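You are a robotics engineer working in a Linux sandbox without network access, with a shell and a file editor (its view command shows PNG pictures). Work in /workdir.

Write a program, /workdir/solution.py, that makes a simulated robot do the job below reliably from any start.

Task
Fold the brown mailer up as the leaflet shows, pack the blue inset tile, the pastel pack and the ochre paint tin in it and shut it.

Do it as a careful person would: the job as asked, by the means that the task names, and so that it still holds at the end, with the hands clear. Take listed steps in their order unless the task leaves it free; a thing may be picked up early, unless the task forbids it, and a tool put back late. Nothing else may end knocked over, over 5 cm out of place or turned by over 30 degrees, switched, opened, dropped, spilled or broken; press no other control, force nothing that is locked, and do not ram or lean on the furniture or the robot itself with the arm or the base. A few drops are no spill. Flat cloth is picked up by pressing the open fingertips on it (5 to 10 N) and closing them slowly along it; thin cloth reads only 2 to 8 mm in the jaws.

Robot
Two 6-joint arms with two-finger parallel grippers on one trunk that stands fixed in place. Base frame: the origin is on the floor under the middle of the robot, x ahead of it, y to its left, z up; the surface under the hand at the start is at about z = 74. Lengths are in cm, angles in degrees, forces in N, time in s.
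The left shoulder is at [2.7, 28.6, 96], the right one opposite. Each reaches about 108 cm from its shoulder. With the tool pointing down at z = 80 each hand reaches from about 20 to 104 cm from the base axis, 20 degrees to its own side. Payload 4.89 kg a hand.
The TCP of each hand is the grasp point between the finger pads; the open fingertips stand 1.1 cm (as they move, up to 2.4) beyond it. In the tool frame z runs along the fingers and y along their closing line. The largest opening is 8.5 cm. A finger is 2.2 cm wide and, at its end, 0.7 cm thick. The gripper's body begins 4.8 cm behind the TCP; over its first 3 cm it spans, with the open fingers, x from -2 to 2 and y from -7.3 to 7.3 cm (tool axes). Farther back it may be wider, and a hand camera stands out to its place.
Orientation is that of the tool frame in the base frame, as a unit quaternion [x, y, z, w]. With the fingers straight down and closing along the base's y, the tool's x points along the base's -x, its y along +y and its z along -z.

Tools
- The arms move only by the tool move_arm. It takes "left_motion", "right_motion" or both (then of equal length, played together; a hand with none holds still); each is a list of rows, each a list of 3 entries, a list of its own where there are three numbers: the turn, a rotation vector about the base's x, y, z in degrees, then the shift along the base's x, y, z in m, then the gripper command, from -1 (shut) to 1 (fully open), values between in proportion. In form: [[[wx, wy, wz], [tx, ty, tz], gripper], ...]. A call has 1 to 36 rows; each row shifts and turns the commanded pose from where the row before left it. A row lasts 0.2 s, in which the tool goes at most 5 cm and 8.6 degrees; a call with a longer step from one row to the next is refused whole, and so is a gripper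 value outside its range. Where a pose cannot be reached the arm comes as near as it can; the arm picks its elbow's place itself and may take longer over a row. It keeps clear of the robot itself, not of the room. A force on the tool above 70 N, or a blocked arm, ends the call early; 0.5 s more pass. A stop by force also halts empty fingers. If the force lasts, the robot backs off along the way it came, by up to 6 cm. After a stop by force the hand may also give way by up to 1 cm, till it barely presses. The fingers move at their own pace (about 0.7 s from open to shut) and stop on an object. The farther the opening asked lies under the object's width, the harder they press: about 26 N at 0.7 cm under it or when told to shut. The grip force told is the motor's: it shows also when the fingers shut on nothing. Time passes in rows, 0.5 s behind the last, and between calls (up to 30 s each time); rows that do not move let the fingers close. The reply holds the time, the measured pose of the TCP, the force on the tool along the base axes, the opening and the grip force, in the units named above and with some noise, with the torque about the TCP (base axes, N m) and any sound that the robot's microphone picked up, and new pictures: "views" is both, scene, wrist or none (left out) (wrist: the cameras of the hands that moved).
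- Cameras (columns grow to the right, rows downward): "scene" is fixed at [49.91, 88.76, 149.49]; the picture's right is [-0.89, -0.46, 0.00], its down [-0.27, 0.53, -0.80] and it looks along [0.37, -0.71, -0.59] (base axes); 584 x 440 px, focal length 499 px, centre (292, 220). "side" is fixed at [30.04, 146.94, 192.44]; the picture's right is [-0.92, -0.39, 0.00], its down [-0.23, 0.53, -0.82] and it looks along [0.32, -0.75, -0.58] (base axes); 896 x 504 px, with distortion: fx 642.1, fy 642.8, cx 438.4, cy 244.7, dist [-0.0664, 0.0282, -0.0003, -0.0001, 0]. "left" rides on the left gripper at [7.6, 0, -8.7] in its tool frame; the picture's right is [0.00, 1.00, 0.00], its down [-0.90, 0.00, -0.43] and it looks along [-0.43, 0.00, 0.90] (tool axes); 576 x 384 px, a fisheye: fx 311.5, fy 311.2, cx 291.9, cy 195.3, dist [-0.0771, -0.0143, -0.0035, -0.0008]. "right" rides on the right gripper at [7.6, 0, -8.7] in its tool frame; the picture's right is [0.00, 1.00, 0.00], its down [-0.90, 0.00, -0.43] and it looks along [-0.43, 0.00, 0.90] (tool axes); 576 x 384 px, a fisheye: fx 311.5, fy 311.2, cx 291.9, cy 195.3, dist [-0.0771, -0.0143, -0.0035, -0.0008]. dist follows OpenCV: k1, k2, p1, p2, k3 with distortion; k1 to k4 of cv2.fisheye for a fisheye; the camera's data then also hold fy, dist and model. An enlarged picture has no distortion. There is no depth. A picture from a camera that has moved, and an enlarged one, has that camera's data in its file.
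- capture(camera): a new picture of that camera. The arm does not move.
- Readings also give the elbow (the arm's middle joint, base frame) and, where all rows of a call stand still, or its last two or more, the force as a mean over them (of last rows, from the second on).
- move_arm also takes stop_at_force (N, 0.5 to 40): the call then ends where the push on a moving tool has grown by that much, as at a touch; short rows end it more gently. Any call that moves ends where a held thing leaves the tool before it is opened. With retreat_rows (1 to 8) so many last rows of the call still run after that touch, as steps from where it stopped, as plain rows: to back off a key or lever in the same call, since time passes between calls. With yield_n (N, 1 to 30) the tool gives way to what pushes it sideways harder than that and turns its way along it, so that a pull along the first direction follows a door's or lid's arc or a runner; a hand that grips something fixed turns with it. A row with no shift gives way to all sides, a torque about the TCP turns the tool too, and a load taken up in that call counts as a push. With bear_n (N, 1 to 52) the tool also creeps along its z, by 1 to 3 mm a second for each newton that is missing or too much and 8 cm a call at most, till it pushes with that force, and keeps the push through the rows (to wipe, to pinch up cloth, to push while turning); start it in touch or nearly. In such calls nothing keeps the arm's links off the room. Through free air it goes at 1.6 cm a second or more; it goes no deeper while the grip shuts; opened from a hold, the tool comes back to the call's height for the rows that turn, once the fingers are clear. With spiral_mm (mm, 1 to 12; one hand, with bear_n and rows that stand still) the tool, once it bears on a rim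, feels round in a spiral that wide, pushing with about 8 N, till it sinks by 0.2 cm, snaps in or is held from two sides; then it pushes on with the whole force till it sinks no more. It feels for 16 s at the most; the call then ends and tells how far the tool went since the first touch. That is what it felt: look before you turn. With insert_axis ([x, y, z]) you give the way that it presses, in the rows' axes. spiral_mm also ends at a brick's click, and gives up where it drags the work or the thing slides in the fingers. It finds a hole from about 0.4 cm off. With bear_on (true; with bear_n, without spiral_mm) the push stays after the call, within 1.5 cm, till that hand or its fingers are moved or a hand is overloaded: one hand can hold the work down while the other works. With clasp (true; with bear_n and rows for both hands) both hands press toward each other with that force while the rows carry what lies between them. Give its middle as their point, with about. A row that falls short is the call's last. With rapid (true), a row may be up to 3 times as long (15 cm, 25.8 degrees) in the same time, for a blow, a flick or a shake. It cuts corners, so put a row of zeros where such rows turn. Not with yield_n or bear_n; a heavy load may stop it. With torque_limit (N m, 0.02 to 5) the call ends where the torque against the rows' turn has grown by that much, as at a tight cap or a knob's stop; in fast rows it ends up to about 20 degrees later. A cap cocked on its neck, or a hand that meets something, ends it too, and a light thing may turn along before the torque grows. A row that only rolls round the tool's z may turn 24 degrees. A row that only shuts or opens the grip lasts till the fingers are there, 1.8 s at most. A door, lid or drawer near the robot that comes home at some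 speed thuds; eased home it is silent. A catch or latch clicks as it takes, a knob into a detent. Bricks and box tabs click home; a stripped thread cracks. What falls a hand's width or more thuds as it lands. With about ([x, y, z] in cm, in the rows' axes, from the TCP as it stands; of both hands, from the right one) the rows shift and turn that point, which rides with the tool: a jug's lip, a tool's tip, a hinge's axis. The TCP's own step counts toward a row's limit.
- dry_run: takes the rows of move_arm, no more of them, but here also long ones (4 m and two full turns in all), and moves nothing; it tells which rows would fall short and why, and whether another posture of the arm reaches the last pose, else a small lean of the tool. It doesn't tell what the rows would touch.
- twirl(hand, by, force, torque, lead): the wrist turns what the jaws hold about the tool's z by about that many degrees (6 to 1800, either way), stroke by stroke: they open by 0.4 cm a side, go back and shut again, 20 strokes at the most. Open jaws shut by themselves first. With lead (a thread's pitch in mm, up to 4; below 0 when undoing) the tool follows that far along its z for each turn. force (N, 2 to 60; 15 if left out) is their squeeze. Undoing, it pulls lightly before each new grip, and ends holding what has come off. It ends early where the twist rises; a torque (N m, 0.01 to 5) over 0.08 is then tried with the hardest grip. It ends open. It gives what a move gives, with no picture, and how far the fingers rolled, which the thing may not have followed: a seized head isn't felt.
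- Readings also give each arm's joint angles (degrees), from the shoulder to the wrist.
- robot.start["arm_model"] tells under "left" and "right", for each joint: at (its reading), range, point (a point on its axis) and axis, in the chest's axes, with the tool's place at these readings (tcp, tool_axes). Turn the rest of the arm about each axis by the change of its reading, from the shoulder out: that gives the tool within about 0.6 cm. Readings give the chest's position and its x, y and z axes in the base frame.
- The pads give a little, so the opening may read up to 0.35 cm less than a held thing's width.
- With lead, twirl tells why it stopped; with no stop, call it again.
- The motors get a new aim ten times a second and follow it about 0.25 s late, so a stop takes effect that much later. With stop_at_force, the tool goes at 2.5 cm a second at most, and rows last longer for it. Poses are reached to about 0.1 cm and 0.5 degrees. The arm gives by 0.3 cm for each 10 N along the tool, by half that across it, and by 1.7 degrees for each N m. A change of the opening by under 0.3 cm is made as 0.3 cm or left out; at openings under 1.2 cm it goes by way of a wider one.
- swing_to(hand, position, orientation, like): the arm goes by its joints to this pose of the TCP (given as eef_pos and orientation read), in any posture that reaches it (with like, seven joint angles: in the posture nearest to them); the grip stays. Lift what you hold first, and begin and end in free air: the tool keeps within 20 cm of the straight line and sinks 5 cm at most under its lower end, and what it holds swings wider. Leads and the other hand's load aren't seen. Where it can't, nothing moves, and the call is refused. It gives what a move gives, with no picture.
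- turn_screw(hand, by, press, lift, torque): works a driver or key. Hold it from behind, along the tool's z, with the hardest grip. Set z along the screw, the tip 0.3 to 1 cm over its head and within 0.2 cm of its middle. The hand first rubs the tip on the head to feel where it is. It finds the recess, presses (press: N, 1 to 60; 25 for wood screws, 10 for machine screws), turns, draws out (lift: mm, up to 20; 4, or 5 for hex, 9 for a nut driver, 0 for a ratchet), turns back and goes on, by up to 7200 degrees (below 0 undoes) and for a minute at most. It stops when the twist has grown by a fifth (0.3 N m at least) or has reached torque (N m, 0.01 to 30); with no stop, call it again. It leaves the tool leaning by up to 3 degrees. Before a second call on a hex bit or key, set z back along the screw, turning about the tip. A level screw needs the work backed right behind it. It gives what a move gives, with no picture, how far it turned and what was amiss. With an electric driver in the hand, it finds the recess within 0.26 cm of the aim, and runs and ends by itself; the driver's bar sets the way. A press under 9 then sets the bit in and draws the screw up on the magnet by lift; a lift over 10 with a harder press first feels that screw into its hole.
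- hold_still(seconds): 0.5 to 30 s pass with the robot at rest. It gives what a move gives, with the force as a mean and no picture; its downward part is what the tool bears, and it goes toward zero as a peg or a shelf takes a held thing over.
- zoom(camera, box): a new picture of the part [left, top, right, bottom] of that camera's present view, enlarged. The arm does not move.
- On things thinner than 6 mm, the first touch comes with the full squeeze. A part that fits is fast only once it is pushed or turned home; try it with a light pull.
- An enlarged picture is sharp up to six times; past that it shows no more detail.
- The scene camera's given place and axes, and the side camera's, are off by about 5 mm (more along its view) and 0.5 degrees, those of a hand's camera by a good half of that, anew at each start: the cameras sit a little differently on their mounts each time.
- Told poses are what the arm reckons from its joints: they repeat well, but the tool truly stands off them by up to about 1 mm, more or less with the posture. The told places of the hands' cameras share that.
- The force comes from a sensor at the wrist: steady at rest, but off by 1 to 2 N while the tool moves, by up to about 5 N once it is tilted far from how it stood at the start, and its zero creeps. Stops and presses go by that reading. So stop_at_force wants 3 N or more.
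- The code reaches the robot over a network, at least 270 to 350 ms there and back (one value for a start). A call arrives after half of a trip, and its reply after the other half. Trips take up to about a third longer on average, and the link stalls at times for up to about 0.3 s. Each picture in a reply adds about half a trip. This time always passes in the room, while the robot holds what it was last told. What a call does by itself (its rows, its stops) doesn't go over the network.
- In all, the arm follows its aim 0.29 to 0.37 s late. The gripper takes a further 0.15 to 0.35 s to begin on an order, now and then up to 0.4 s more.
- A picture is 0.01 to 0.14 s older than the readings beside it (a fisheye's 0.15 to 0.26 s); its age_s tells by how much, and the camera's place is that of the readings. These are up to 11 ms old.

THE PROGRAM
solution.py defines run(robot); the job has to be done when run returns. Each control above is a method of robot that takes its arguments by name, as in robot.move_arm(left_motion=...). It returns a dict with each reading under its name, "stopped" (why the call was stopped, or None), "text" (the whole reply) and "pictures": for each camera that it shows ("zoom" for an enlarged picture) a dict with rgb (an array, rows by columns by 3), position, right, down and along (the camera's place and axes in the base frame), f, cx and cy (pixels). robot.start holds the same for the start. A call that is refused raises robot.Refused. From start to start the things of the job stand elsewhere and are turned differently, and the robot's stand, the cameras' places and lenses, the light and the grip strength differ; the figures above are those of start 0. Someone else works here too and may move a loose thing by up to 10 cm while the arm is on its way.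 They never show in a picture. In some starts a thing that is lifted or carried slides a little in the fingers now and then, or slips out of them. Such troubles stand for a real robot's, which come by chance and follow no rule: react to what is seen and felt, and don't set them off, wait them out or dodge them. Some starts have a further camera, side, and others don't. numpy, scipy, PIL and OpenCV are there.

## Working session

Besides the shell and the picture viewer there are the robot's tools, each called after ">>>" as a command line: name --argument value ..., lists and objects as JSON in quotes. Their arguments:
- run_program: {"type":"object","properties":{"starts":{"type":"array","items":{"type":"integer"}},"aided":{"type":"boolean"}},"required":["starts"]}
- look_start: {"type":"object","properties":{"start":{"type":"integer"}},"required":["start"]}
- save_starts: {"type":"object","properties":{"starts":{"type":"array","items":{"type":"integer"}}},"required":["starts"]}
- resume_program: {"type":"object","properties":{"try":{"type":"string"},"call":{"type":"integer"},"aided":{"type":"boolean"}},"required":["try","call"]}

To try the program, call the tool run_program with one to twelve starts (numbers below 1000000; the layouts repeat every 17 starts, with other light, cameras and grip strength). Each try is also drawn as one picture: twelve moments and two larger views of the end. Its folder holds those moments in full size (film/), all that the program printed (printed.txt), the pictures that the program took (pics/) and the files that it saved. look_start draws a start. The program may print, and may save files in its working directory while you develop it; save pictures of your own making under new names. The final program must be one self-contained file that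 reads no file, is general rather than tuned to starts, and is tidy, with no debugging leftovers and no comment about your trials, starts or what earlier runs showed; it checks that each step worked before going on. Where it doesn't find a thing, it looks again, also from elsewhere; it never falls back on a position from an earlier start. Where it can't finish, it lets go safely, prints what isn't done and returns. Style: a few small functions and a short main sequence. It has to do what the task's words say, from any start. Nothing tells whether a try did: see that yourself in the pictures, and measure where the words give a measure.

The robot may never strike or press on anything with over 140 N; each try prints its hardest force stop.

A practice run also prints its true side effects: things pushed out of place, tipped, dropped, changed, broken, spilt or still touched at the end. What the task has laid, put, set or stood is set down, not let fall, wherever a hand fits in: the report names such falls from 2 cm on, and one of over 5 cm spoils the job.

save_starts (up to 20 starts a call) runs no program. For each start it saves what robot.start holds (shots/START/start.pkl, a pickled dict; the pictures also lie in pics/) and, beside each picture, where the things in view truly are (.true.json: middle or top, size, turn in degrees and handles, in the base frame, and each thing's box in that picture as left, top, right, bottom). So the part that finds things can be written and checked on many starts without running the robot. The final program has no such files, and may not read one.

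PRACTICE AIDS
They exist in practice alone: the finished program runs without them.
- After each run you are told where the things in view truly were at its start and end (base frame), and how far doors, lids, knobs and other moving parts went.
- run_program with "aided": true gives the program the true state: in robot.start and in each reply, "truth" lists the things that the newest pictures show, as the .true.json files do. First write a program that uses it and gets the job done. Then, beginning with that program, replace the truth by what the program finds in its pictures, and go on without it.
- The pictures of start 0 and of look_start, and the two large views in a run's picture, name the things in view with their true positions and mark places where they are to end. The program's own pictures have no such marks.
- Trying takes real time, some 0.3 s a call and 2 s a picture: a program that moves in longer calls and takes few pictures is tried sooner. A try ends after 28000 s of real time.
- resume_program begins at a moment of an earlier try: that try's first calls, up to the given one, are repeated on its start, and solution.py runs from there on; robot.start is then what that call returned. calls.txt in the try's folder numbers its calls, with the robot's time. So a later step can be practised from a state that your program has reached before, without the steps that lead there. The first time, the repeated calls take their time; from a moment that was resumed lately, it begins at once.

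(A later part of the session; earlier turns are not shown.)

>>> run_program --starts '[30101,30102,30103,30104,30105,30106,30107,30108,30109,30110]'

```text
start 30101: the program ran to its end; ended at 719 s after 269 calls; force stops 0; side effects: none; picture: runs/046_start30101/film.png
truly, at the start (base frame, cm): brown mailer middle [72.3, -4.6, 74.1], turned -86.0 degrees; blue inset tile middle [83.7, 33.7, 74.8], turned -73.0 degrees; brown mailer inside top [72.7, -4.5, 74.3], turned -86.0 degrees; pastel pack middle [74.2, -35.4, 74.8], turned 19.0 degrees; ochre paint tin middle [85.8, -34.0, 74.8], turned -63.0 degrees; brown mailer left front ear middle [62.0, 7.6, 74.1], turned to -0.0 degrees (shut 90.0, open 0.0); brown mailer left wall top middle [71.2, 12.4, 74.1], turned to 0.0 degrees (shut 90.0, open 0.0); brown mailer left inner wall middle [70.9, 15.8, 74.1], turned to 0.0 degrees (shut 90.0, open 0.0); brown mailer left outer wall middle [71.4, 8.9, 74.1], turned to 0.0 degrees (shut 90.0, open 0.0); brown mailer front wall middle [62.8, -5.2, 74.1], turned to 0.0 degrees (shut 90.0, open 0.0); brown mailer right inner wall middle [73.7, -24.9, 74.1], turned to 0.0 degrees (shut 90.0, open 0.0); brown mailer right wall top middle [73.5, -21.5, 74.1], turned to 0.0 degrees (shut 90.0, open 0.0); brown mailer right front ear middle [63.8, -18.0, 74.1], turned to -0.0 degrees (shut 90.0, open 0.0); brown mailer left back ear middle [80.9, 8.9, 74.1], turned to 0.0 degrees (shut 90.0, open 0.0); brown mailer right outer wall middle [73.2, -18.0, 74.1], turned to 0.0 degrees (shut 90.0, open 0.0); brown mailer back wall middle [81.9, -3.9, 74.1], turned to -0.0 degrees (shut 90.0, open 0.0)
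truly, at the end (base frame, cm): brown mailer middle [67.4, -4.6, 74.1], turned -89.0 degrees; blue inset tile middle [64.8, -1.7, 75.1], turned -88.0 degrees; brown mailer inside top [67.8, -4.6, 74.3], turned -89.0 degrees; pastel pack middle [67.8, -7.9, 75.1], turned 1.0 degrees; ochre paint tin middle [70.3, -1.5, 75.1], turned -74.0 degrees; brown mailer right wall top middle [67.7, -14.6, 80.4], turned to 92.4 degrees (shut 90.0, open 0.0); brown mailer left wall top middle [67.2, 5.4, 80.5], turned to 90.3 degrees (shut 90.0, open 0.0); brown mailer right outer wall middle [67.7, -14.9, 77.3], turned to 89.6 degrees (shut 90.0, open 0.0); brown mailer left outer wall middle [67.2, 5.8, 77.3], turned to 89.6 degrees (shut 90.0, open 0.0); brown mailer left front ear middle [63.6, 5.3, 77.2], turned to 89.6 degrees (shut 90.0, open 0.0); brown mailer right inner wall middle [67.6, -14.2, 77.3], turned to 86.9 degrees (shut 90.0, open 0.0); brown mailer right lid wing middle [67.6, -13.6, 78.0], turned to 93.5 degrees (shut 90.0, open 0.0); brown mailer left inner wall middle [67.2, 5.0, 77.3], turned to 89.0 degrees (shut 90.0, open 0.0); brown mailer left lid wing middle [67.2, 4.5, 78.0], turned to 92.7 degrees (shut 90.0, open 0.0); brown mailer right back ear middle [71.2, -14.5, 77.1], turned to 89.6 degrees (shut 90.0, open 0.0); brown mailer left back ear middle [70.7, 5.5, 77.1], turned to 89.6 degrees (shut 90.0, open 0.0)
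truly, parts that move: brown mailer left front ear turns from 90 (shut) to 0 (open) degrees: -0 at the start, -2.5 to 162.9 on the way, 89.6 at the end; brown mailer left wall top turns from 90 (shut) to 0 (open) degrees: 0 at the start, -0.2 to 99.2 on the way, 90.3 at the end; brown mailer left inner wall turns from 90 (shut) to 0 (open) degrees: 0 at the start, 0 to 109.8 on the way, 89 at the end; brown mailer left outer wall turns from 90 (shut) to 0 (open) degrees: 0 at the start, 0 to 90.4 on the way, 89.6 at the end; brown mailer front wall turns from 90 (shut) to 0 (open) degrees: 0 at the start, 0 to 135.7 on the way, 89.4 at the end; brown mailer right inner wall turns from 90 (shut) to 0 (open) degrees: 0 at the start, 0 to 109.4 on the way, 86.9 at the end; brown mailer right wall top turns from 90 (shut) to 0 (open) degrees: 0 at the start, -0.2 to 99.3 on the way, 92.4 at the end; brown mailer right front ear turns from 90 (shut) to 0 (open) degrees: -0 at the start, -2.5 to 161 on the way, 89.6 at the end

start 30102: the program ran to its end; ended at 777 s after 295 calls; force stops 0; side effects: none; picture: runs/046_start30102/film.png
truly, at the start (base frame, cm): brown mailer middle [71.8, -5.8, 74.1], turned -67.0 degrees; blue inset tile middle [71.3, 36.5, 74.8], turned -48.0 degrees; brown mailer inside top [72.1, -5.7, 74.3], turned -67.0 degrees; pastel pack middle [73.9, -34.0, 74.8], turned -18.0 degrees; ochre paint tin middle [94.9, -19.9, 74.8], turned -124.0 degrees; brown mailer left inner wall middle [63.8, 13.0, 74.1], turned to 0.0 degrees (shut 90.0, open 0.0); brown mailer left wall top middle [65.1, 9.8, 74.1], turned to 0.0 degrees (shut 90.0, open 0.0); brown mailer left front ear middle [58.1, 2.3, 74.1], turned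 to -0.0 degrees (shut 90.0, open 0.0); brown mailer left outer wall middle [66.5, 6.6, 74.1], turned to 0.0 degrees (shut 90.0, open 0.0); brown mailer left back ear middle [75.4, 9.7, 74.1], turned to 0.0 degrees (shut 90.0, open 0.0); brown mailer right front ear middle [68.1, -21.4, 74.1], turned to -0.0 degrees (shut 90.0, open 0.0); brown mailer front wall middle [63.0, -9.6, 74.1], turned to 0.0 degrees (shut 90.0, open 0.0); brown mailer left lid wing middle [84.8, 12.3, 74.1], turned to 0.0 degrees (shut 90.0, open 0.0); brown mailer right outer wall middle [77.0, -18.3, 74.1], turned to 0.0 degrees (shut 90.0, open 0.0); brown mailer back wall middle [80.6, -2.1, 74.1], turned to -0.0 degrees (shut 90.0, open 0.0); brown mailer right wall top middle [78.4, -21.5, 74.1], turned to 0.0 degrees (shut 90.0, open 0.0)
truly, at the end (base frame, cm): brown mailer middle [67.6, -4.3, 74.1], turned -89.0 degrees; blue inset tile middle [64.9, -1.3, 75.1], turned 1.0 degrees; brown mailer inside top [68.0, -4.3, 74.3], turned -89.0 degrees; pastel pack middle [68.1, -7.6, 75.1], turned 1.0 degrees; ochre paint tin middle [70.5, -1.5, 75.1], turned -134.0 degrees; brown mailer right wall top middle [67.8, -14.3, 80.5], turned to 89.7 degrees (shut 90.0, open 0.0); brown mailer left wall top middle [67.4, 5.7, 80.5], turned to 87.6 degrees (shut 90.0, open 0.0); brown mailer right outer wall middle [67.8, -14.6, 77.3], turned to 89.6 degrees (shut 90.0, open 0.0); brown mailer right front ear middle [64.2, -14.4, 77.2], turned to 89.6 degrees (shut 90.0, open 0.0); brown mailer left outer wall middle [67.4, 6.1, 77.3], turned to 89.6 degrees (shut 90.0, open 0.0); brown mailer right inner wall middle [67.8, -13.9, 77.4], turned to 89.7 degrees (shut 90.0, open 0.0); brown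 mailer left front ear middle [63.8, 5.7, 77.2], turned to 89.6 degrees (shut 90.0, open 0.0); brown mailer right lid wing middle [67.8, -13.3, 78.0], turned to 93.5 degrees (shut 90.0, open 0.0); brown mailer left inner wall middle [67.4, 5.4, 77.4], turned to 91.7 degrees (shut 90.0, open 0.0); brown mailer left lid wing middle [67.4, 4.8, 78.0], turned to 93.1 degrees (shut 90.0, open 0.0); brown mailer right back ear middle [71.3, -14.2, 77.1], turned to 89.6 degrees (shut 90.0, open 0.0)
truly, parts that move: brown mailer left inner wall turns from 90 (shut) to 0 (open) degrees: 0 at the start, 0 to 109.3 on the way, 91.7 at the end; brown mailer left wall top turns from 90 (shut) to 0 (open) degrees: 0 at the start, -0.1 to 99.4 on the way, 87.6 at the end; brown mailer left front ear turns from 90 (shut) to 0 (open) degrees: -0 at the start, -4 to 152.6 on the way, 89.6 at the end; brown mailer left outer wall turns from 90 (shut) to 0 (open) degrees: 0 at the start, 0 to 90.4 on the way, 89.6 at the end; brown mailer left back ear turns from 90 (shut) to 0 (open) degrees: 0 at the start, -27 to 150.2 on the way, 89.6 at the end; brown mailer right front ear turns from 90 (shut) to 0 (open) degrees: -0 at the start, -4 to 158.9 on the way, 89.6 at the end; brown mailer front wall turns from 90 (shut) to 0 (open) degrees: 0 at the start, 0 to 136.6 on the way, 89.3 at the end; brown mailer left lid wing turns from 90 (shut) to 0 (open) degrees: 0 at the start, -29.4 to 157.3 on the way, 93.1 at the end

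start 30103: the program ran to its end; ended at 752 s after 288 calls; force stops 0; side effects: none; picture: runs/046_start30103/film.png
truly, at the start (base frame, cm): brown mailer middle [71.9, -5.0, 74.1], turned -67.0 degrees; blue inset tile middle [75.2, 29.1, 74.8], turned -71.0 degrees; brown mailer inside top [72.2, -4.8, 74.3], turned -67.0 degrees; pastel pack middle [74.9, -43.3, 74.8], turned 18.0 degrees; ochre paint tin middle [86.3, -39.0, 74.8], turned -103.0 degrees; brown mailer right front ear middle [68.2, -20.5, 74.1], turned to -0.0 degrees (shut 90.0, open 0.0); brown mailer right inner wall middle [79.8, -23.8, 74.1], turned to 0.0 degrees (shut 90.0, open 0.0); brown mailer left inner wall middle [63.9, 13.8, 74.1], turned to 0.0 degrees (shut 90.0, open 0.0); brown mailer right wall top middle [78.5, -20.6, 74.1], turned to 0.0 degrees (shut 90.0, open 0.0); brown mailer left wall top middle [65.3, 10.7, 74.1], turned to 0.0 degrees (shut 90.0, open 0.0); brown mailer left back ear middle [75.5, 10.5, 74.1], turned to 0.0 degrees (shut 90.0, open 0.0); brown mailer left outer wall middle [66.6, 7.5, 74.1], turned to 0.0 degrees (shut 90.0, open 0.0); brown mailer right outer wall middle [77.1, -17.4, 74.1], turned to 0.0 degrees (shut 90.0, open 0.0); brown mailer left lid wing middle [84.9, 13.1, 74.1], turned to 0.0 degrees (shut 90.0, open 0.0); brown mailer left front ear middle [58.2, 3.2, 74.1], turned to -0.0 degrees (shut 90.0, open 0.0); brown mailer right back ear middle [85.6, -13.2, 74.1], turned to 0.0 degrees (shut 90.0, open 0.0)
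truly, at the end (base frame, cm): brown mailer middle [67.5, -4.3, 74.1], turned -88.0 degrees; blue inset tile middle [64.8, -1.4, 75.1], turned -88.0 degrees; brown mailer inside top [67.9, -4.3, 74.3], turned -88.0 degrees; pastel pack middle [67.8, -7.6, 75.1], turned 2.0 degrees; ochre paint tin middle [70.4, -1.1, 75.1], turned -116.0 degrees; brown mailer right wall top middle [67.8, -14.3, 80.4], turned to 92.2 degrees (shut 90.0, open 0.0); brown mailer left wall top middle [67.2, 5.7, 80.5], turned to 87.4 degrees (shut 90.0, open 0.0); brown mailer right outer wall middle [67.8, -14.6, 77.3], turned to 89.6 degrees (shut 90.0, open 0.0); brown mailer left outer wall middle [67.2, 6.1, 77.3], turned to 89.6 degrees (shut 90.0, open 0.0); brown mailer right inner wall middle [67.8, -13.9, 77.3], turned to 87.1 degrees (shut 90.0, open 0.0); brown mailer left front ear middle [63.6, 5.6, 77.2], turned to 89.6 degrees (shut 90.0, open 0.0); brown mailer right lid wing middle [67.8, -13.4, 77.9], turned to 92.5 degrees (shut 90.0, open 0.0); brown mailer left inner wall middle [67.2, 5.3, 77.4], turned to 91.9 degrees (shut 90.0, open 0.0); brown mailer right back ear middle [71.3, -14.2, 77.1], turned to 89.6 degrees (shut 90.0, open 0.0); brown mailer left lid wing middle [67.2, 4.8, 78.0], turned to 93.8 degrees (shut 90.0, open 0.0); brown mailer left back ear middle [70.7, 5.8, 77.1], turned to 89.6 degrees (shut 90.0, open 0.0)
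truly, parts that move: brown mailer right front ear turns from 90 (shut) to 0 (open) degrees: -0 at the start, -7.1 to 159 on the way, 89.6 at the end; brown mailer right inner wall turns from 90 (shut) to 0 (open) degrees: 0 at the start, 0 to 109.5 on the way, 87.1 at the end; brown mailer left inner wall turns from 90 (shut) to 0 (open) degrees: 0 at the start, 0 to 109.8 on the way, 91.9 at the end; brown mailer right wall top turns from 90 (shut) to 0 (open) degrees: 0 at the start, -0.2 to 99.4 on the way, 92.2 at the end; brown mailer left wall top turns from 90 (shut) to 0 (open) degrees: 0 at the start, -0.2 to 99.5 on the way, 87.4 at the end; brown mailer left back ear turns from 90 (shut) to 0 (open) degrees: 0 at the start, -27.4 to 150.1 on the way, 89.6 at the end; brown mailer left outer wall turns from 90 (shut) to 0 (open) degrees: 0 at the start, 0 to 90.4 on the way, 89.6 at the end; brown mailer right outer wall turns from 90 (shut) to 0 (open) degrees: 0 at the start, 0 to 90.4 on the way, 89.6 at the end

start 30104: the program ran to its end; ended at 758 s after 288 calls; force stops 0; side effects: none; picture: runs/046_start30104/film.png
truly, at the start (base frame, cm): brown mailer middle [72.1, -1.6, 74.1], turned -109.0 degrees; blue inset tile middle [83.0, 36.2, 74.8], turned -112.0 degrees; brown mailer inside top [72.5, -1.7, 74.3], turned -109.0 degrees; pastel pack middle [72.7, -36.7, 74.8], turned -14.0 degrees; ochre paint tin middle [95.0, -31.3, 74.8], turned -79.0 degrees; brown mailer right inner wall middle [65.3, -20.9, 74.1], turned to 0.0 degrees (shut 90.0, open 0.0); brown mailer left front ear middle [67.5, 13.6, 74.1], turned to -0.0 degrees (shut 90.0, open 0.0); brown mailer right wall top middle [66.4, -17.6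, 74.1], turned to 0.0 degrees (shut 90.0, open 0.0); brown mailer left inner wall middle [78.9, 17.6, 74.1], turned to 0.0 degrees (shut 90.0, open 0.0); brown mailer left wall top middle [77.7, 14.4, 74.1], turned to 0.0 degrees (shut 90.0, open 0.0); brown mailer right back ear middle [76.7, -16.9, 74.1], turned to 0.0 degrees (shut 90.0, open 0.0); brown mailer left outer wall middle [76.6, 11.1, 74.1], turned to 0.0 degrees (shut 90.0, open 0.0); brown mailer right outer wall middle [67.6, -14.4, 74.1], turned to 0.0 degrees (shut 90.0, open 0.0); brown mailer right lid wing middle [86.2, -18.8, 74.1], turned to 0.0 degrees (shut 90.0, open 0.0); brown mailer front wall middle [63.1, 1.5, 74.1], turned to 0.0 degrees (shut 90.0, open 0.0); brown mailer right front ear middle [58.9, -10.6, 74.1], turned to -0.0 degrees (shut 90.0, open 0.0)
truly, at the end (base frame, cm): brown mailer middle [68.1, -4.2, 74.1], turned -91.0 degrees; blue inset tile middle [65.5, -1.2, 75.1], turned -91.0 degrees; brown mailer inside top [68.5, -4.2, 74.3], turned -91.0 degrees; pastel pack middle [68.4, -7.6, 75.1], turned -1.0 degrees; ochre paint tin middle [70.6, -1.3, 75.1], turned -90.0 degrees; brown mailer right wall top middle [67.9, -14.2, 80.5], turned to 88.2 degrees (shut 90.0, open 0.0); brown mailer left wall top middle [68.2, 5.8, 80.5], turned to 90.2 degrees (shut 90.0, open 0.0); brown mailer right outer wall middle [67.9, -14.6, 77.3], turned to 89.6 degrees (shut 90.0, open 0.0); brown mailer left outer wall middle [68.2, 6.1, 77.3], turned to 89.6 degrees (shut 90.0, open 0.0); brown mailer right front ear middle [64.4, -14.2, 77.2], turned to 89.6 degrees (shut 90.0, open 0.0); brown mailer left front ear middle [64.7, 5.8, 77.2], turned to 89.8 degrees (shut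 90.0, open 0.0); brown mailer right inner wall middle [67.9, -13.8, 77.4], turned to 91.1 degrees (shut 90.0, open 0.0); brown mailer right lid wing middle [68.0, -13.3, 78.0], turned to 93.6 degrees (shut 90.0, open 0.0); brown mailer left inner wall middle [68.2, 5.4, 77.3], turned to 89.2 degrees (shut 90.0, open 0.0); brown mailer left lid wing middle [68.2, 4.9, 78.0], turned to 92.3 degrees (shut 90.0, open 0.0); brown mailer right back ear middle [71.4, -14.3, 77.1], turned to 89.6 degrees (shut 90.0, open 0.0)
truly, parts that move: brown mailer right inner wall turns from 90 (shut) to 0 (open) degrees: 0 at the start, 0 to 109.7 on the way, 91.1 at the end; brown mailer left front ear turns from 90 (shut) to 0 (open) degrees: -0 at the start, -5.2 to 161 on the way, 89.8 at the end; brown mailer right wall top turns from 90 (shut) to 0 (open) degrees: 0 at the start, -0.1 to 99.4 on the way, 88.2 at the end; brown mailer left inner wall turns from 90 (shut) to 0 (open) degrees: 0 at the start, 0 to 109.1 on the way, 89.2 at the end; brown mailer left wall top turns from 90 (shut) to 0 (open) degrees: 0 at the start, -0.2 to 99.3 on the way, 90.2 at the end; brown mailer right back ear turns from 90 (shut) to 0 (open) degrees: 0 at the start, -49.1 to 149.1 on the way, 89.6 at the end; brown mailer left outer wall turns from 90 (shut) to 0 (open) degrees: 0 at the start, 0 to 90.4 on the way, 89.6 at the end; brown mailer right outer wall turns from 90 (shut) to 0 (open) degrees: 0 at the start, 0 to 90.4 on the way, 89.6 at the end

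start 30105: the program ran to its end; ended at 812 s after 325 calls; force stops 0; side effects: none; picture: runs/046_start30105/film.png
truly, at the start (base frame, cm): brown mailer middle [74.0, 4.0, 74.1], turned -71.0 degrees; blue inset tile middle [77.4, 29.0, 74.8], turned -66.0 degrees; brown mailer inside top [74.4, 4.1, 74.3], turned -71.0 degrees; pastel pack middle [70.3, -33.3, 74.8], turned 11.0 degrees; ochre paint tin middle [73.9, -24.4, 74.8], turned -124.0 degrees; brown mailer left inner wall middle [67.3, 23.3, 74.1], turned to 0.0 degrees (shut 90.0, open 0.0); brown mailer left wall top middle [68.5, 20.0, 74.1], turned to 0.0 degrees (shut 90.0, open 0.0); brown mailer left outer wall middle [69.6, 16.7, 74.1], turned to 0.0 degrees (shut 90.0, open 0.0); brown mailer left front ear middle [60.9, 13.0, 74.1], turned to -0.0 degrees (shut 90.0, open 0.0); brown mailer right front ear middle [69.4, -11.3, 74.1], turned to -0.0 degrees (shut 90.0, open 0.0); brown mailer left back ear middle [78.7, 19.2, 74.1], turned to 0.0 degrees (shut 90.0, open 0.0); brown mailer right inner wall middle [80.7, -15.3, 74.1], turned to 0.0 degrees (shut 90.0, open 0.0); brown mailer right wall top middle [79.6, -12.1, 74.1], turned to 0.0 degrees (shut 90.0, open 0.0); brown mailer front wall middle [65.0, 0.9, 74.1], turned to 0.0 degrees (shut 90.0, open 0.0); brown mailer right outer wall middle [78.5, -8.8, 74.1], turned to 0.0 degrees (shut 90.0, open 0.0); brown mailer back wall middle [83.1, 7.1, 74.1], turned to -0.0 degrees (shut 90.0, open 0.0)
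truly, at the end (base frame, cm): brown mailer middle [67.6, -4.4, 74.1], turned -88.0 degrees; blue inset tile middle [64.8, -1.4, 75.1], turned -88.0 degrees; brown mailer inside top [68.0, -4.3, 74.3], turned -88.0 degrees; pastel pack middle [68.2, -7.6, 75.1], turned 2.0 degrees; ochre paint tin middle [70.6, -1.2, 75.1], turned -147.0 degrees; brown mailer right wall top middle [67.9, -14.4, 80.5], turned to 86.5 degrees (shut 90.0, open 0.0); brown mailer left wall top middle [67.3, 5.7, 80.5], turned to 87.5 degrees (shut 90.0, open 0.0); brown mailer right outer wall middle [67.9, -14.7, 77.3], turned to 89.6 degrees (shut 90.0, open 0.0); brown mailer right front ear middle [64.4, -14.5, 77.2], turned to 89.6 degrees (shut 90.0, open 0.0); brown mailer left outer wall middle [67.3, 6.0, 77.3], turned to 89.6 degrees (shut 90.0, open 0.0); brown mailer left front ear middle [63.7, 5.5, 77.2], turned to 89.6 degrees (shut 90.0, open 0.0); brown mailer right inner wall middle [67.9, -14.0, 77.4], turned to 92.8 degrees (shut 90.0, open 0.0); brown mailer right lid wing middle [67.9, -13.4, 78.0], turned to 93.9 degrees (shut 90.0, open 0.0); brown mailer left inner wall middle [67.3, 5.3, 77.4], turned to 91.8 degrees (shut 90.0, open 0.0); brown mailer left lid wing middle [67.3, 4.7, 78.0], turned to 93.5 degrees (shut 90.0, open 0.0); brown mailer right back ear middle [71.4, -14.3, 77.1], turned to 89.6 degrees (shut 90.0, open 0.0)
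truly, parts that move: brown mailer left inner wall turns from 90 (shut) to 0 (open) degrees: 0 at the start, 0 to 107.7 on the way, 91.8 at the end; brown mailer left wall top turns from 90 (shut) to 0 (open) degrees: 0 at the start, -0.2 to 99.5 on the way, 87.5 at the end; brown mailer left outer wall turns from 90 (shut) to 0 (open) degrees: 0 at the start, 0 to 90.4 on the way, 89.6 at the end; brown mailer left front ear turns from 90 (shut) to 0 (open) degrees: -0 at the start, -5.5 to 157.1 on the way, 89.6 at the end; brown mailer right front ear turns from 90 (shut) to 0 (open) degrees: -0 at the start, -5.5 to 160.5 on the way, 89.6 at the end; brown mailer left back ear turns from 90 (shut) to 0 (open) degrees: 0 at the start, -29.8 to 150.6 on the way, 89.6 at the end; brown mailer right inner wall turns from 90 (shut) to 0 (open) degrees: 0 at the start, 0 to 109.4 on the way, 92.8 at the end; brown mailer right wall top turns from 90 (shut) to 0 (open) degrees: 0 at the start, -0.2 to 99.2 on the way, 86.5 at the end

start 30106: the program ran to its end; ended at 799 s after 303 calls; force stops 0; side effects: none; picture: runs/046_start30106/film.png
truly, at the start (base frame, cm): brown mailer middle [74.4, -7.4, 74.1], turned -67.0 degrees; blue inset tile middle [75.7, 29.7, 74.8], turned -78.0 degrees; brown mailer inside top [74.8, -7.2, 74.3], turned -67.0 degrees; pastel pack middle [68.9, -33.5, 74.8], turned 30.0 degrees; ochre paint tin middle [95.7, -24.7, 74.8], turned -65.0 degrees; brown mailer left inner wall middle [66.5, 11.5, 74.1], turned to 0.0 degrees (shut 90.0, open 0.0); brown mailer left wall top middle [67.8, 8.3, 74.1], turned to 0.0 degrees (shut 90.0, open 0.0); brown mailer left outer wall middle [69.2, 5.1,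 74.1], turned to 0.0 degrees (shut 90.0, open 0.0); brown mailer left front ear middle [60.7, 0.9, 74.1], turned to -0.0 degrees (shut 90.0, open 0.0); brown mailer left back ear middle [78.1, 8.1, 74.1], turned to 0.0 degrees (shut 90.0, open 0.0); brown mailer right front ear middle [70.7, -22.9, 74.1], turned to -0.0 degrees (shut 90.0, open 0.0); brown mailer right wall top middle [81.0, -23.0, 74.1], turned to 0.0 degrees (shut 90.0, open 0.0); brown mailer right outer wall middle [79.6, -19.8, 74.1], turned to 0.0 degrees (shut 90.0, open 0.0); brown mailer front wall middle [65.6, -11.0, 74.1], turned to 0.0 degrees (shut 90.0, open 0.0); brown mailer right inner wall middle [82.3, -26.2, 74.1], turned to 0.0 degrees (shut 90.0, open 0.0); brown mailer left lid wing middle [87.5, 10.7, 74.1], turned to 0.0 degrees (shut 90.0, open 0.0)
truly, at the end (base frame, cm): brown mailer middle [67.5, -4.1, 74.1], turned -89.0 degrees; blue inset tile middle [64.9, -1.1, 75.1], turned -89.0 degrees; brown mailer inside top [67.9, -4.1, 74.3], turned -89.0 degrees; pastel pack middle [67.9, -7.4, 75.1], turned 1.0 degrees; ochre paint tin middle [70.4, -1.3, 75.1], turned -76.0 degrees; brown mailer right wall top middle [67.7, -14.1, 80.5], turned to 89.9 degrees (shut 90.0, open 0.0); brown mailer left wall top middle [67.3, 5.9, 80.5], turned to 87.2 degrees (shut 90.0, open 0.0); brown mailer right outer wall middle [67.7, -14.5, 77.3], turned to 89.6 degrees (shut 90.0, open 0.0); brown mailer right front ear middle [64.1, -14.2, 77.2], turned to 89.6 degrees (shut 90.0, open 0.0); brown mailer left outer wall middle [67.3, 6.2, 77.3], turned to 89.6 degrees (shut 90.0, open 0.0); brown mailer right inner wall middle [67.7, -13.8, 77.3], turned to 89.4 degrees (shut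 90.0, open 0.0); brown mailer right lid wing middle [67.7, -13.2, 77.9], turned to 94.0 degrees (shut 90.0, open 0.0); brown mailer left front ear middle [63.8, 5.8, 77.2], turned to 89.6 degrees (shut 90.0, open 0.0); brown mailer right back ear middle [71.2, -14.1, 77.2], turned to 89.6 degrees (shut 90.0, open 0.0); brown mailer left inner wall middle [67.3, 5.5, 77.4], turned to 92.1 degrees (shut 90.0, open 0.0); brown mailer left lid wing middle [67.4, 4.9, 77.9], turned to 93.4 degrees (shut 90.0, open 0.0)
truly, parts that move: brown mailer left inner wall turns from 90 (shut) to 0 (open) degrees: 0 at the start, 0 to 109.4 on the way, 92.1 at the end; brown mailer left wall top turns from 90 (shut) to 0 (open) degrees: 0 at the start, -0.2 to 99.2 on the way, 87.2 at the end; brown mailer left outer wall turns from 90 (shut) to 0 (open) degrees: 0 at the start, 0 to 90.4 on the way, 89.6 at the end; brown mailer left front ear turns from 90 (shut) to 0 (open) degrees: -0 at the start, -4.9 to 153.6 on the way, 89.6 at the end; brown mailer left back ear turns from 90 (shut) to 0 (open) degrees: 0 at the start, -27.6 to 149.8 on the way, 89.6 at the end; brown mailer right front ear turns from 90 (shut) to 0 (open) degrees: -0 at the start, -4.9 to 159.6 on the way, 89.6 at the end; brown mailer right wall top turns from 90 (shut) to 0 (open) degrees: 0 at the start, -0.2 to 99.2 on the way, 89.9 at the end; brown mailer right outer wall turns from 90 (shut) to 0 (open) degrees: 0 at the start, 0 to 90.4 on the way, 89.6 at the end

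start 30107: the program ran to its end; ended at 798 s after 298 calls; force stops 0; side effects: none; picture: runs/046_start30107/film.png
truly, at the start (base frame, cm): brown mailer middle [70.6, 3.4, 74.1], turned -101.0 degrees; blue inset tile middle [83.0, 28.3, 74.8], turned -108.0 degrees; brown mailer inside top [71.0, 3.3, 74.3], turned -101.0 degrees; pastel pack middle [67.7, -28.0, 74.8], turned 19.0 degrees; ochre paint tin middle [76.9, -32.4, 74.8], turned -62.0 degrees; brown mailer right inner wall middle [66.8, -16.7, 74.1], turned to 0.0 degrees (shut 90.0, open 0.0); brown mailer right wall top middle [67.5, -13.3, 74.1], turned to 0.0 degrees (shut 90.0, open 0.0); brown mailer right outer wall middle [68.1, -9.9, 74.1], turned to 0.0 degrees (shut 90.0, open 0.0); brown mailer right back ear middle [77.5, -11.0, 74.1], turned to 0.0 degrees (shut 90.0, open 0.0); brown mailer right front ear middle [59.0, -7.5, 74.1], turned to -0.0 degrees (shut 90.0, open 0.0); brown mailer left front ear middle [63.7, 17.8, 74.1], turned to -0.0 degrees (shut 90.0, open 0.0); brown mailer right lid wing middle [87.2, -11.5, 74.1], turned to 0.0 degrees (shut 90.0, open 0.0); brown mailer front wall middle [61.3, 5.1, 74.1], turned to 0.0 degrees (shut 90.0, open 0.0); brown mailer left wall top middle [73.8, 20.1, 74.1], turned to 0.0 degrees (shut 90.0, open 0.0); brown mailer left outer wall middle [73.1, 16.6, 74.1], turned to 0.0 degrees (shut 90.0, open 0.0); brown mailer left inner wall middle [74.4, 23.4, 74.1], turned to 0.0 degrees (shut 90.0, open 0.0)
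truly, at the end (base frame, cm): brown mailer middle [67.4, -4.8, 74.1], turned -90.0 degrees; blue inset tile middle [64.6, -1.8, 75.1], turned -90.0 degrees; brown mailer inside top [67.8, -4.8, 74.3], turned -90.0 degrees; pastel pack middle [68.0, -8.2, 75.1], turned 1.0 degrees; ochre paint tin middle [70.6, -1.6, 75.1], turned -69.0 degrees; brown mailer right wall top middle [67.5, -14.8, 80.5], turned to 89.1 degrees (shut 90.0, open 0.0); brown mailer left wall top middle [67.4, 5.2, 80.5], turned to 86.9 degrees (shut 90.0, open 0.0); brown mailer right outer wall middle [67.5, -15.1, 77.3], turned to 89.6 degrees (shut 90.0, open 0.0); brown mailer right front ear middle [63.9, -14.8, 77.2], turned to 89.6 degrees (shut 90.0, open 0.0); brown mailer left outer wall middle [67.4, 5.6, 77.3], turned to 89.6 degrees (shut 90.0, open 0.0); brown mailer left front ear middle [63.8, 5.2, 77.2], turned to 89.7 degrees (shut 90.0, open 0.0); brown mailer right inner wall middle [67.5, -14.4, 77.4], turned to 90.3 degrees (shut 90.0, open 0.0); brown mailer right lid wing middle [67.5, -13.8, 78.0], turned to 93.7 degrees (shut 90.0, open 0.0); brown mailer left inner wall middle [67.4, 4.9, 77.4], turned to 92.5 degrees (shut 90.0, open 0.0); brown mailer left lid wing middle [67.4, 4.3, 78.0], turned to 93.6 degrees (shut 90.0, open 0.0); brown mailer right back ear middle [71.0, -14.8, 77.1], turned to 89.6 degrees (shut 90.0, open 0.0)
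truly, parts that move: brown mailer right inner wall turns from 90 (shut) to 0 (open) degrees: 0 at the start, 0 to 109 on the way, 90.3 at the end; brown mailer right wall top turns from 90 (shut) to 0 (open) degrees: 0 at the start, -0.1 to 99.5 on the way, 89.1 at the end; brown mailer right outer wall turns from 90 (shut) to 0 (open) degrees: 0 at the start, 0 to 90.4 on the way, 89.6 at the end; brown mailer right back ear turns from 90 (shut) to 0 (open) degrees: 0 at the start, -49.4 to 149.4 on the way, 89.6 at the end; brown mailer right front ear turns from 90 (shut) to 0 (open) degrees: -0 at the start, -5.3 to 156.9 on the way, 89.6 at the end; brown mailer left front ear turns from 90 (shut) to 0 (open) degrees: -0 at the start, -5.3 to 160.2 on the way, 89.7 at the end; brown mailer right lid wing turns from 90 (shut) to 0 (open) degrees: 0 at the start, -29.1 to 158.2 on the way, 93.7 at the end; brown mailer front wall turns from 90 (shut) to 0 (open) degrees: 0 at the start, 0 to 137.4 on the way, 89.4 at the end

start 30108: the program ran to its end; ended at 774 s after 300 calls; force stops 0; side effects: none; picture: runs/046_start30108/film.png
truly, at the start (base frame, cm): brown mailer middle [71.3, -2.1, 74.1], turned -100.0 degrees; blue inset tile middle [80.7, 33.3, 74.8], turned -80.0 degrees; brown mailer inside top [71.7, -2.1, 74.3], turned -100.0 degrees; pastel pack middle [71.0, -30.7, 74.8], turned -12.0 degrees; ochre paint tin middle [91.3, -25.0, 74.8], turned -102.0 degrees; brown mailer right inner wall middle [67.8, -22.2, 74.1], turned to 0.0 degrees (shut 90.0, open 0.0); brown mailer right front ear middle [59.8, -13.2, 74.1], turned to -0.0 degrees (shut 90.0, open 0.0); brown mailer left front ear middle [64.1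, 12.2, 74.1], turned to -0.0 degrees (shut 90.0, open 0.0); brown mailer right wall top middle [68.4, -18.8, 74.1], turned to 0.0 degrees (shut 90.0, open 0.0); brown mailer left inner wall middle [74.7, 18.1, 74.1], turned to 0.0 degrees (shut 90.0, open 0.0); brown mailer left wall top middle [74.1, 14.7, 74.1], turned to 0.0 degrees (shut 90.0, open 0.0); brown mailer left outer wall middle [73.5, 11.2, 74.1], turned to 0.0 degrees (shut 90.0, open 0.0); brown mailer right outer wall middle [69.0, -15.4, 74.1], turned to 0.0 degrees (shut 90.0, open 0.0); brown mailer front wall middle [61.9, -0.5, 74.1], turned to 0.0 degrees (shut 90.0, open 0.0); brown mailer left back ear middle [82.7, 9.0, 74.1], turned to 0.0 degrees (shut 90.0, open 0.0); brown mailer right back ear middle [78.4, -16.3, 74.1], turned to 0.0 degrees (shut 90.0, open 0.0)
truly, at the end (base frame, cm): brown mailer middle [67.8, -4.4, 74.1], turned -90.0 degrees; blue inset tile middle [65.3, -1.5, 75.1], turned -89.0 degrees; pastel pack middle [68.1, -7.7, 75.1], turned 0.0 degrees; ochre paint tin middle [70.8, -1.4, 75.1], turned -114.0 degrees; brown mailer right wall top middle [67.8, -14.4, 80.4], turned to 91.4 degrees (shut 90.0, open 0.0); brown mailer left wall top middle [67.7, 5.6, 80.5], turned to 88.5 degrees (shut 90.0, open 0.0); brown mailer right outer wall middle [67.8, -14.8, 77.3], turned to 89.6 degrees (shut 90.0, open 0.0); brown mailer left outer wall middle [67.7, 5.9, 77.3], turned to 89.6 degrees (shut 90.0, open 0.0); brown mailer left front ear middle [64.2, 5.6, 77.2], turned to 89.6 degrees (shut 90.0, open 0.0); brown mailer right inner wall middle [67.8, -14.1, 77.3], turned to 87.9 degrees (shut 90.0, open 0.0); brown mailer right lid wing middle [67.8, -13.5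, 78.0], turned to 93.2 degrees (shut 90.0, open 0.0); brown mailer left inner wall middle [67.7, 5.2, 77.4], turned to 90.9 degrees (shut 90.0, open 0.0); brown mailer left lid wing middle [67.7, 4.7, 78.0], turned to 92.9 degrees (shut 90.0, open 0.0); brown mailer right back ear middle [71.3, -14.4, 77.1], turned to 89.6 degrees (shut 90.0, open 0.0); brown mailer left back ear middle [71.2, 5.6, 77.1], turned to 89.6 degrees (shut 90.0, open 0.0); brown mailer lid middle [67.9, -4.4, 80.4], turned to 89.9 degrees (shut 90.0, open 0.0)
truly, parts that move: brown mailer right inner wall turns from 90 (shut) to 0 (open) degrees: 0 at the start, 0 to 109.4 on the way, 87.9 at the end; brown mailer right front ear turns from 90 (shut) to 0 (open) degrees: -0 at the start, -8 to 156.5 on the way, 89.6 at the end; brown mailer left front ear turns from 90 (shut) to 0 (open) degrees: -0 at the start, -8 to 163.6 on the way, 89.6 at the end; brown mailer right wall top turns from 90 (shut) to 0 (open) degrees: 0 at the start, -0.1 to 99.5 on the way, 91.4 at the end; brown mailer left inner wall turns from 90 (shut) to 0 (open) degrees: 0 at the start, 0 to 109.6 on the way, 90.9 at the end; brown mailer left wall top turns from 90 (shut) to 0 (open) degrees: 0 at the start, -0.2 to 99.1 on the way, 88.5 at the end; brown mailer left outer wall turns from 90 (shut) to 0 (open) degrees: 0 at the start, 0 to 90.4 on the way, 89.6 at the end; brown mailer right outer wall turns from 90 (shut) to 0 (open) degrees: 0 at the start, 0 to 90.4 on the way, 89.6 at the end

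start 30109: the program ran to its end; ended at 776 s after 300 calls; force stops 0; side effects: none; picture: runs/046_start30109/film.png
truly, at the start (base frame, cm): brown mailer middle [72.3, -1.5, 74.1], turned -114.0 degrees; blue inset tile middle [65.0, 21.6, 74.8], turned -93.0 degrees; brown mailer inside top [72.6, -1.6, 74.3], turned -114.0 degrees; pastel pack middle [73.8, -38.6, 74.8], turned -32.0 degrees; ochre paint tin middle [83.9, -31.4, 74.8], turned -53.0 degrees; brown mailer right inner wall middle [64.0, -20.1, 74.1], turned to 0.0 degrees (shut 90.0, open 0.0); brown mailer right wall top middle [65.4, -17.0, 74.1], turned to 0.0 degrees (shut 90.0, open 0.0); brown mailer right outer wall middle [66.8, -13.8, 74.1], turned to 0.0 degrees (shut 90.0, open 0.0); brown mailer right back ear middle [75.7, -17.1, 74.1], turned to 0.0 degrees (shut 90.0, open 0.0); brown mailer right front ear middle [58.5, -9.4, 74.1], turned to -0.0 degrees (shut 90.0, open 0.0); brown mailer left front ear middle [68.9, 14.1, 74.1], turned to -0.0 degrees (shut 90.0, open 0.0); brown mailer right lid wing middle [85.0, -19.8, 74.1], turned to 0.0 degrees (shut 90.0, open 0.0); brown mailer left wall top middle [79.2, 14.0, 74.1], turned to 0.0 degrees (shut 90.0, open 0.0); brown mailer left inner wall middle [80.6, 17.2, 74.1], turned to 0.0 degrees (shut 90.0, open 0.0); brown mailer left outer wall middle [77.8, 10.9, 74.1], turned to 0.0 degrees (shut 90.0, open 0.0); brown mailer front wall middle [63.6, 2.4, 74.1], turned to 0.0 degrees (shut 90.0, open 0.0)
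truly, at the end (base frame, cm): brown mailer middle [67.6, -4.7, 74.1], turned -91.0 degrees; blue inset tile middle [65.0, -1.7, 75.1], turned -91.0 degrees; brown mailer inside top [68.0, -4.7, 74.3], turned -91.0 degrees; pastel pack middle [68.1, -8.3, 75.1], turned -1.0 degrees; ochre paint tin middle [70.8, -1.8, 75.1], turned -61.0 degrees; brown mailer right wall top middle [67.4, -14.8, 80.5], turned to 87.8 degrees (shut 90.0, open 0.0); brown mailer left wall top middle [67.8, 5.3, 80.5], turned to 90.2 degrees (shut 90.0, open 0.0); brown mailer right outer wall middle [67.4, -15.1, 77.3], turned to 89.6 degrees (shut 90.0, open 0.0); brown mailer right front ear middle [63.8, -14.7, 77.2], turned to 89.6 degrees (shut 90.0, open 0.0); brown mailer left outer wall middle [67.8, 5.6, 77.3], turned to 89.6 degrees (shut 90.0, open 0.0); brown mailer left front ear middle [64.2, 5.3, 77.2], turned to 89.7 degrees (shut 90.0, open 0.0); brown mailer right inner wall middle [67.4, -14.4, 77.4], turned to 91.5 degrees (shut 90.0, open 0.0); brown mailer right lid wing middle [67.4, -13.8, 78.0], turned to 93.3 degrees (shut 90.0, open 0.0); brown mailer left inner wall middle [67.8, 4.9, 77.3], turned to 89.1 degrees (shut 90.0, open 0.0); brown mailer left lid wing middle [67.8, 4.3, 78.0], turned to 93.6 degrees (shut 90.0, open 0.0); brown mailer right back ear middle [70.9, -14.8, 77.1], turned to 89.6 degrees (shut 90.0, open 0.0)
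truly, parts that move: brown mailer right inner wall turns from 90 (shut) to 0 (open) degrees: 0 at the start, 0 to 109.2 on the way, 91.5 at the end; brown mailer right wall top turns from 90 (shut) to 0 (open) degrees: 0 at the start, -0.1 to 99.4 on the way, 87.8 at the end; brown mailer right outer wall turns from 90 (shut) to 0 (open) degrees: 0 at the start, 0 to 90.4 on the way, 89.6 at the end; brown mailer right back ear turns from 90 (shut) to 0 (open) degrees: 0 at the start, -45.9 to 148 on the way, 89.6 at the end; brown mailer right front ear turns from 90 (shut) to 0 (open) degrees: -0 at the start, -4.9 to 157.5 on the way, 89.6 at the end; brown mailer left front ear turns from 90 (shut) to 0 (open) degrees: -0 at the start, -4.9 to 162.4 on the way, 89.7 at the end; brown mailer right lid wing turns from 90 (shut) to 0 (open) degrees: 0 at the start, -29.3 to 157.3 on the way, 93.3 at the end; brown mailer left wall top turns from 90 (shut) to 0 (open) degrees: 0 at the start, -0.2 to 99.3 on the way, 90.2 at the end

start 30110: the program ran to its end; ended at 783 s after 299 calls; force stops 0; side effects: none; picture: runs/046_start30110/film.png
truly, at the start (base frame, cm): brown mailer middle [73.8, -5.6, 74.1], turned -78.0 degrees; blue inset tile middle [75.7, 36.7, 74.8], turned -108.0 degrees; brown mailer inside top [74.2, -5.5, 74.3], turned -78.0 degrees; pastel pack middle [67.6, -34.1, 74.8], turned -1.0 degrees; ochre paint tin middle [88.7, -35.0, 74.8], turned -98.0 degrees; brown mailer left inner wall middle [69.4, 14.3, 74.1], turned to 0.0 degrees (shut 90.0, open 0.0); brown mailer left wall top middle [70.1, 11.0, 74.1], turned to 0.0 degrees (shut 90.0, open 0.0); brown mailer right front ear middle [67.4,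 -20.2, 74.1], turned to -0.0 degrees (shut 90.0, open 0.0); brown mailer left outer wall middle [70.9, 7.6, 74.1], turned to 0.0 degrees (shut 90.0, open 0.0); brown mailer left front ear middle [61.8, 4.9, 74.1], turned to -0.0 degrees (shut 90.0, open 0.0); brown mailer left back ear middle [80.2, 9.0, 74.1], turned to 0.0 degrees (shut 90.0, open 0.0); brown mailer right inner wall middle [78.2, -25.6, 74.1], turned to 0.0 degrees (shut 90.0, open 0.0); brown mailer right wall top middle [77.5, -22.2, 74.1], turned to 0.0 degrees (shut 90.0, open 0.0); brown mailer right outer wall middle [76.7, -18.8, 74.1], turned to 0.0 degrees (shut 90.0, open 0.0); brown mailer front wall middle [64.5, -7.7, 74.1], turned to 0.0 degrees (shut 90.0, open 0.0); brown mailer left lid wing middle [89.9, 9.8, 74.1], turned to 0.0 degrees (shut 90.0, open 0.0)
truly, at the end (base frame, cm): brown mailer middle [67.6, -4.9, 74.1], turned -89.0 degrees; blue inset tile middle [65.0, -2.0, 75.1], turned -89.0 degrees; brown mailer inside top [68.0, -4.9, 74.3], turned -89.0 degrees; pastel pack middle [68.1, -8.3, 75.1], turned 1.0 degrees; ochre paint tin middle [70.6, -1.9, 75.1], turned -110.0 degrees; brown mailer right wall top middle [67.8, -14.9, 80.4], turned to 92.3 degrees (shut 90.0, open 0.0); brown mailer left wall top middle [67.4, 5.1, 80.5], turned to 88.2 degrees (shut 90.0, open 0.0); brown mailer right outer wall middle [67.9, -15.3, 77.3], turned to 89.6 degrees (shut 90.0, open 0.0); brown mailer right front ear middle [64.3, -15.0, 77.2], turned to 89.6 degrees (shut 90.0, open 0.0); brown mailer right inner wall middle [67.8, -14.5, 77.3], turned to 87.0 degrees (shut 90.0, open 0.0); brown mailer left outer wall middle [67.4, 5.5, 77.3], turned to 89.6 degrees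 (shut 90.0, open 0.0); brown mailer right lid wing middle [67.8, -13.9, 78.0], turned to 95.1 degrees (shut 90.0, open 0.0); brown mailer left front ear middle [63.9, 5.0, 77.2], turned to 89.6 degrees (shut 90.0, open 0.0); brown mailer right back ear middle [71.4, -14.8, 77.2], turned to 89.6 degrees (shut 90.0, open 0.0); brown mailer left inner wall middle [67.4, 4.7, 77.4], turned to 91.1 degrees (shut 90.0, open 0.0); brown mailer left lid wing middle [67.5, 4.2, 78.0], turned to 93.3 degrees (shut 90.0, open 0.0)
truly, parts that move: brown mailer left inner wall turns from 90 (shut) to 0 (open) degrees: 0 at the start, 0 to 109.6 on the way, 91.1 at the end; brown mailer left wall top turns from 90 (shut) to 0 (open) degrees: 0 at the start, -0.1 to 99.6 on the way, 88.2 at the end; brown mailer right front ear turns from 90 (shut) to 0 (open) degrees: -0 at the start, -8.1 to 159.8 on the way, 89.6 at the end; brown mailer left outer wall turns from 90 (shut) to 0 (open) degrees: 0 at the start, 0 to 90.4 on the way, 89.6 at the end; brown mailer left front ear turns from 90 (shut) to 0 (open) degrees: -0 at the start, -8.1 to 156 on the way, 89.6 at the end; brown mailer left back ear turns from 90 (shut) to 0 (open) degrees: 0 at the start, -28.8 to 149.9 on the way, 89.6 at the end; brown mailer right inner wall turns from 90 (shut) to 0 (open) degrees: 0 at the start, 0 to 109.4 on the way, 87 at the end; brown mailer right wall top turns from 90 (shut) to 0 (open) degrees: 0 at the start, -0.3 to 99.2 on the way, 92.3 at the end
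```

```bash
cd /workdir; for d in runs/046_*; do echo "$d printed: [$(cat $d/printed.txt)] calls $(wc -l < $d/calls.txt) left-tool: $(grep -c 'left the tool' $d/calls.txt) thud: $(grep -ci thud $d/calls.txt)"; done; ls runs/046_start30101 runs/046_start30101/film; ls runs/046_start30101/pics | tail -5; head -5 runs/046_start30101/calls.txt; cat mont.py
```

```text
runs/046_start30101 printed: [] calls 269 left-tool: 0 thud: 0
runs/046_start30102 printed: [] calls 295 left-tool: 0 thud: 0
runs/046_start30103 printed: [] calls 288 left-tool: 0 thud: 0
runs/046_start30104 printed: [] calls 288 left-tool: 0 thud: 0
runs/046_start30105 printed: [] calls 325 left-tool: 0 thud: 0
runs/046_start30106 printed: [] calls 303 left-tool: 0 thud: 0
runs/046_start30107 printed: [] calls 298 left-tool: 0 thud: 0
runs/046_start30108 printed: [] calls 300 left-tool: 0 thud: 0
runs/046_start30109 printed: [] calls 300 left-tool: 0 thud: 0
runs/046_start30110 printed: [] calls 299 left-tool: 0 thud: 0
runs/046_start30101:
calls.txt
film
film.png
pics
printed.txt
solution.py

runs/046_start30101/film:
00_0s.png
01_28s.png
02_62s.png
03_97s.png
04_131s.png
05_171s.png
06_229s.png
07_287s.png
08_356s.png
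09_445s.png
10_583s.png
11_719s.png
241_right.png
242_right.json
242_right.png
314_left.json
314_left.png
1 3.0 s move_arm
2 3.3 s capture
3 3.7 s capture
4 7.3 s move_arm
5 7.6 s capture
import sys,cv2,numpy as np
# usage: mont.py cols width files...
cols,W=int(sys.argv[1]),int(sys.argv[2]); fs=sys.argv[3:]
ims=[]
for f in fs:
    im=cv2.imread(f)
    if im is None: print('missing',f); continue
    im=cv2.resize(im,(W,int(im.shape[0]*W/im.shape[1])),interpolation=cv2.INTER_AREA if W<im.shape[1] else cv2.INTER_CUBIC)
    cv2.putText(im,f.split('/')[-1][:-4],(4,14),0,0.5,(0,255,255),1); ims.append(im)
H=max(i.shape[0] for i in ims)
ims=[cv2.copyMakeBorder(i,0,H-i.shape[0],0,0,0) for i in ims]
while len(ims)%cols: ims.append(np.zeros_like(ims[0]))
cv2.imwrite('/workdir/v/a.png',np.vstack([np.hstack(ims[i:i+cols]) for i in range(0,len(ims),cols)]))
```

View /workdir/runs/046_start30105/film.png

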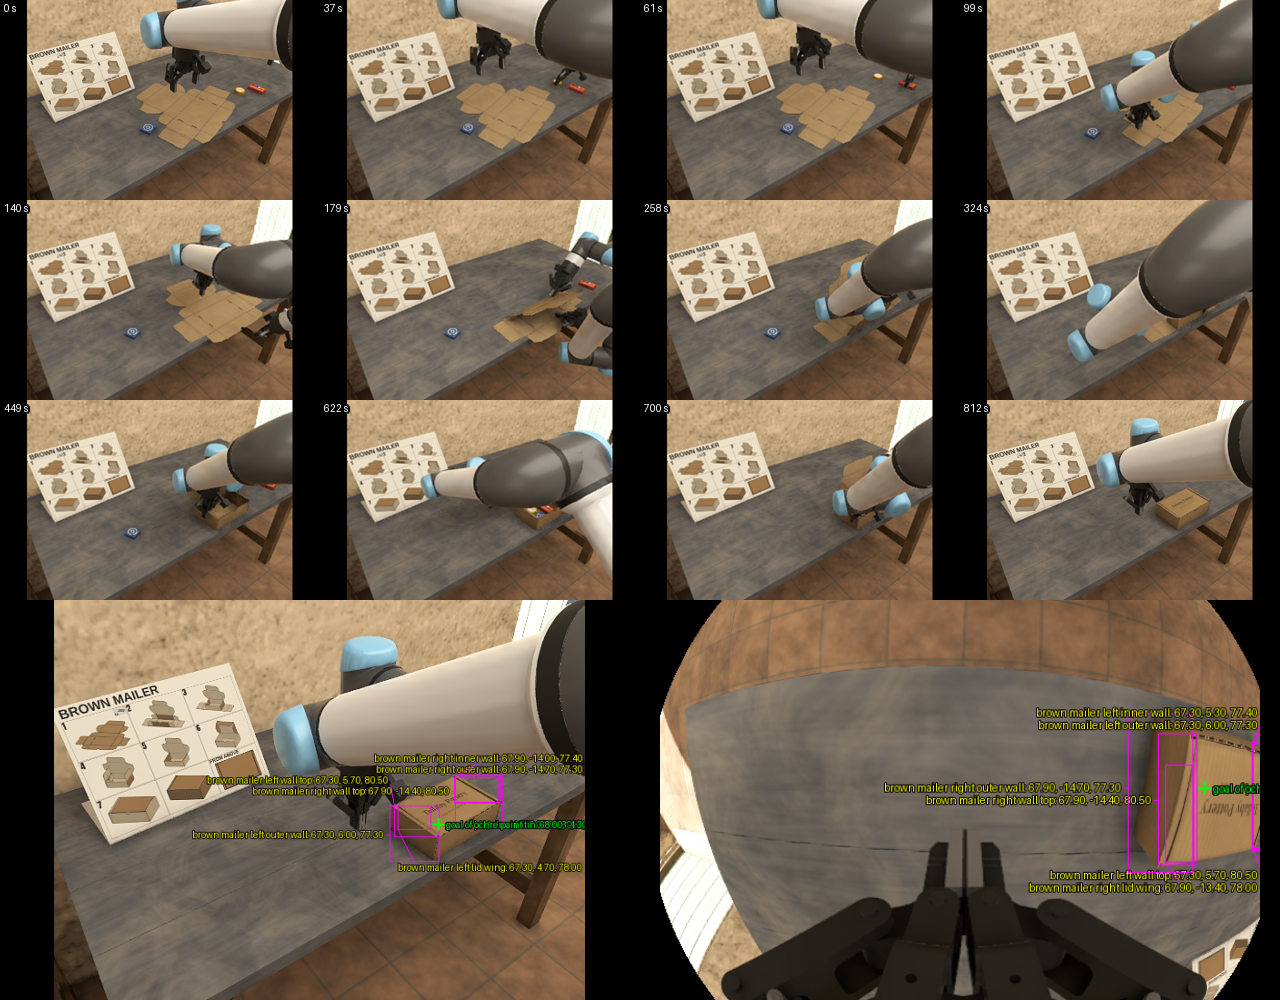

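```bash
cd /workdir && python3 - <<'E'
import glob,cv2,numpy as np
ims=[]
for d in sorted(glob.glob('runs/046_*')):
    f=sorted(glob.glob(d+'/pics/*_left.png'))[-1]
    a=cv2.imread(f); a=a[40:300,100:480]
    b=cv2.imread(sorted(glob.glob(d+'/film/*.png'))[-1]); 
    print(d,f[-12:],b.shape, len(glob.glob(d+'/pics/*.png')))
    b=cv2.resize(b,(380,int(380*b.shape[0]/b.shape[1])),interpolation=cv2.INTER_AREA)
    b=cv2.copyMakeBorder(b,0,max(0,290-b.shape[0]),0,0,0)[:290]
    im=np.vstack([b,a]); cv2.putText(im,d[-5:],(4,14),0,0.5,(0,255,255),1); ims.append(im)
cv2.imwrite('v/a.png',np.vstack([np.hstack(ims[:5]),np.hstack(ims[5:])]))
E
```

```text
runs/046_start30101 314_left.png (400, 640, 3) 24
runs/046_start30102 343_left.png (400, 640, 3) 29
runs/046_start30103 334_left.png (400, 640, 3) 30
runs/046_start30104 336_left.png (400, 640, 3) 27
runs/046_start30105 376_left.png (400, 640, 3) 35
runs/046_start30106 351_left.png (400, 640, 3) 31
runs/046_start30107 345_left.png (400, 640, 3) 28
runs/046_start30108 348_left.png (400, 640, 3) 30
runs/046_start30109 347_left.png (400, 640, 3) 31
runs/046_start30110 347_left.png (400, 640, 3) 30
```

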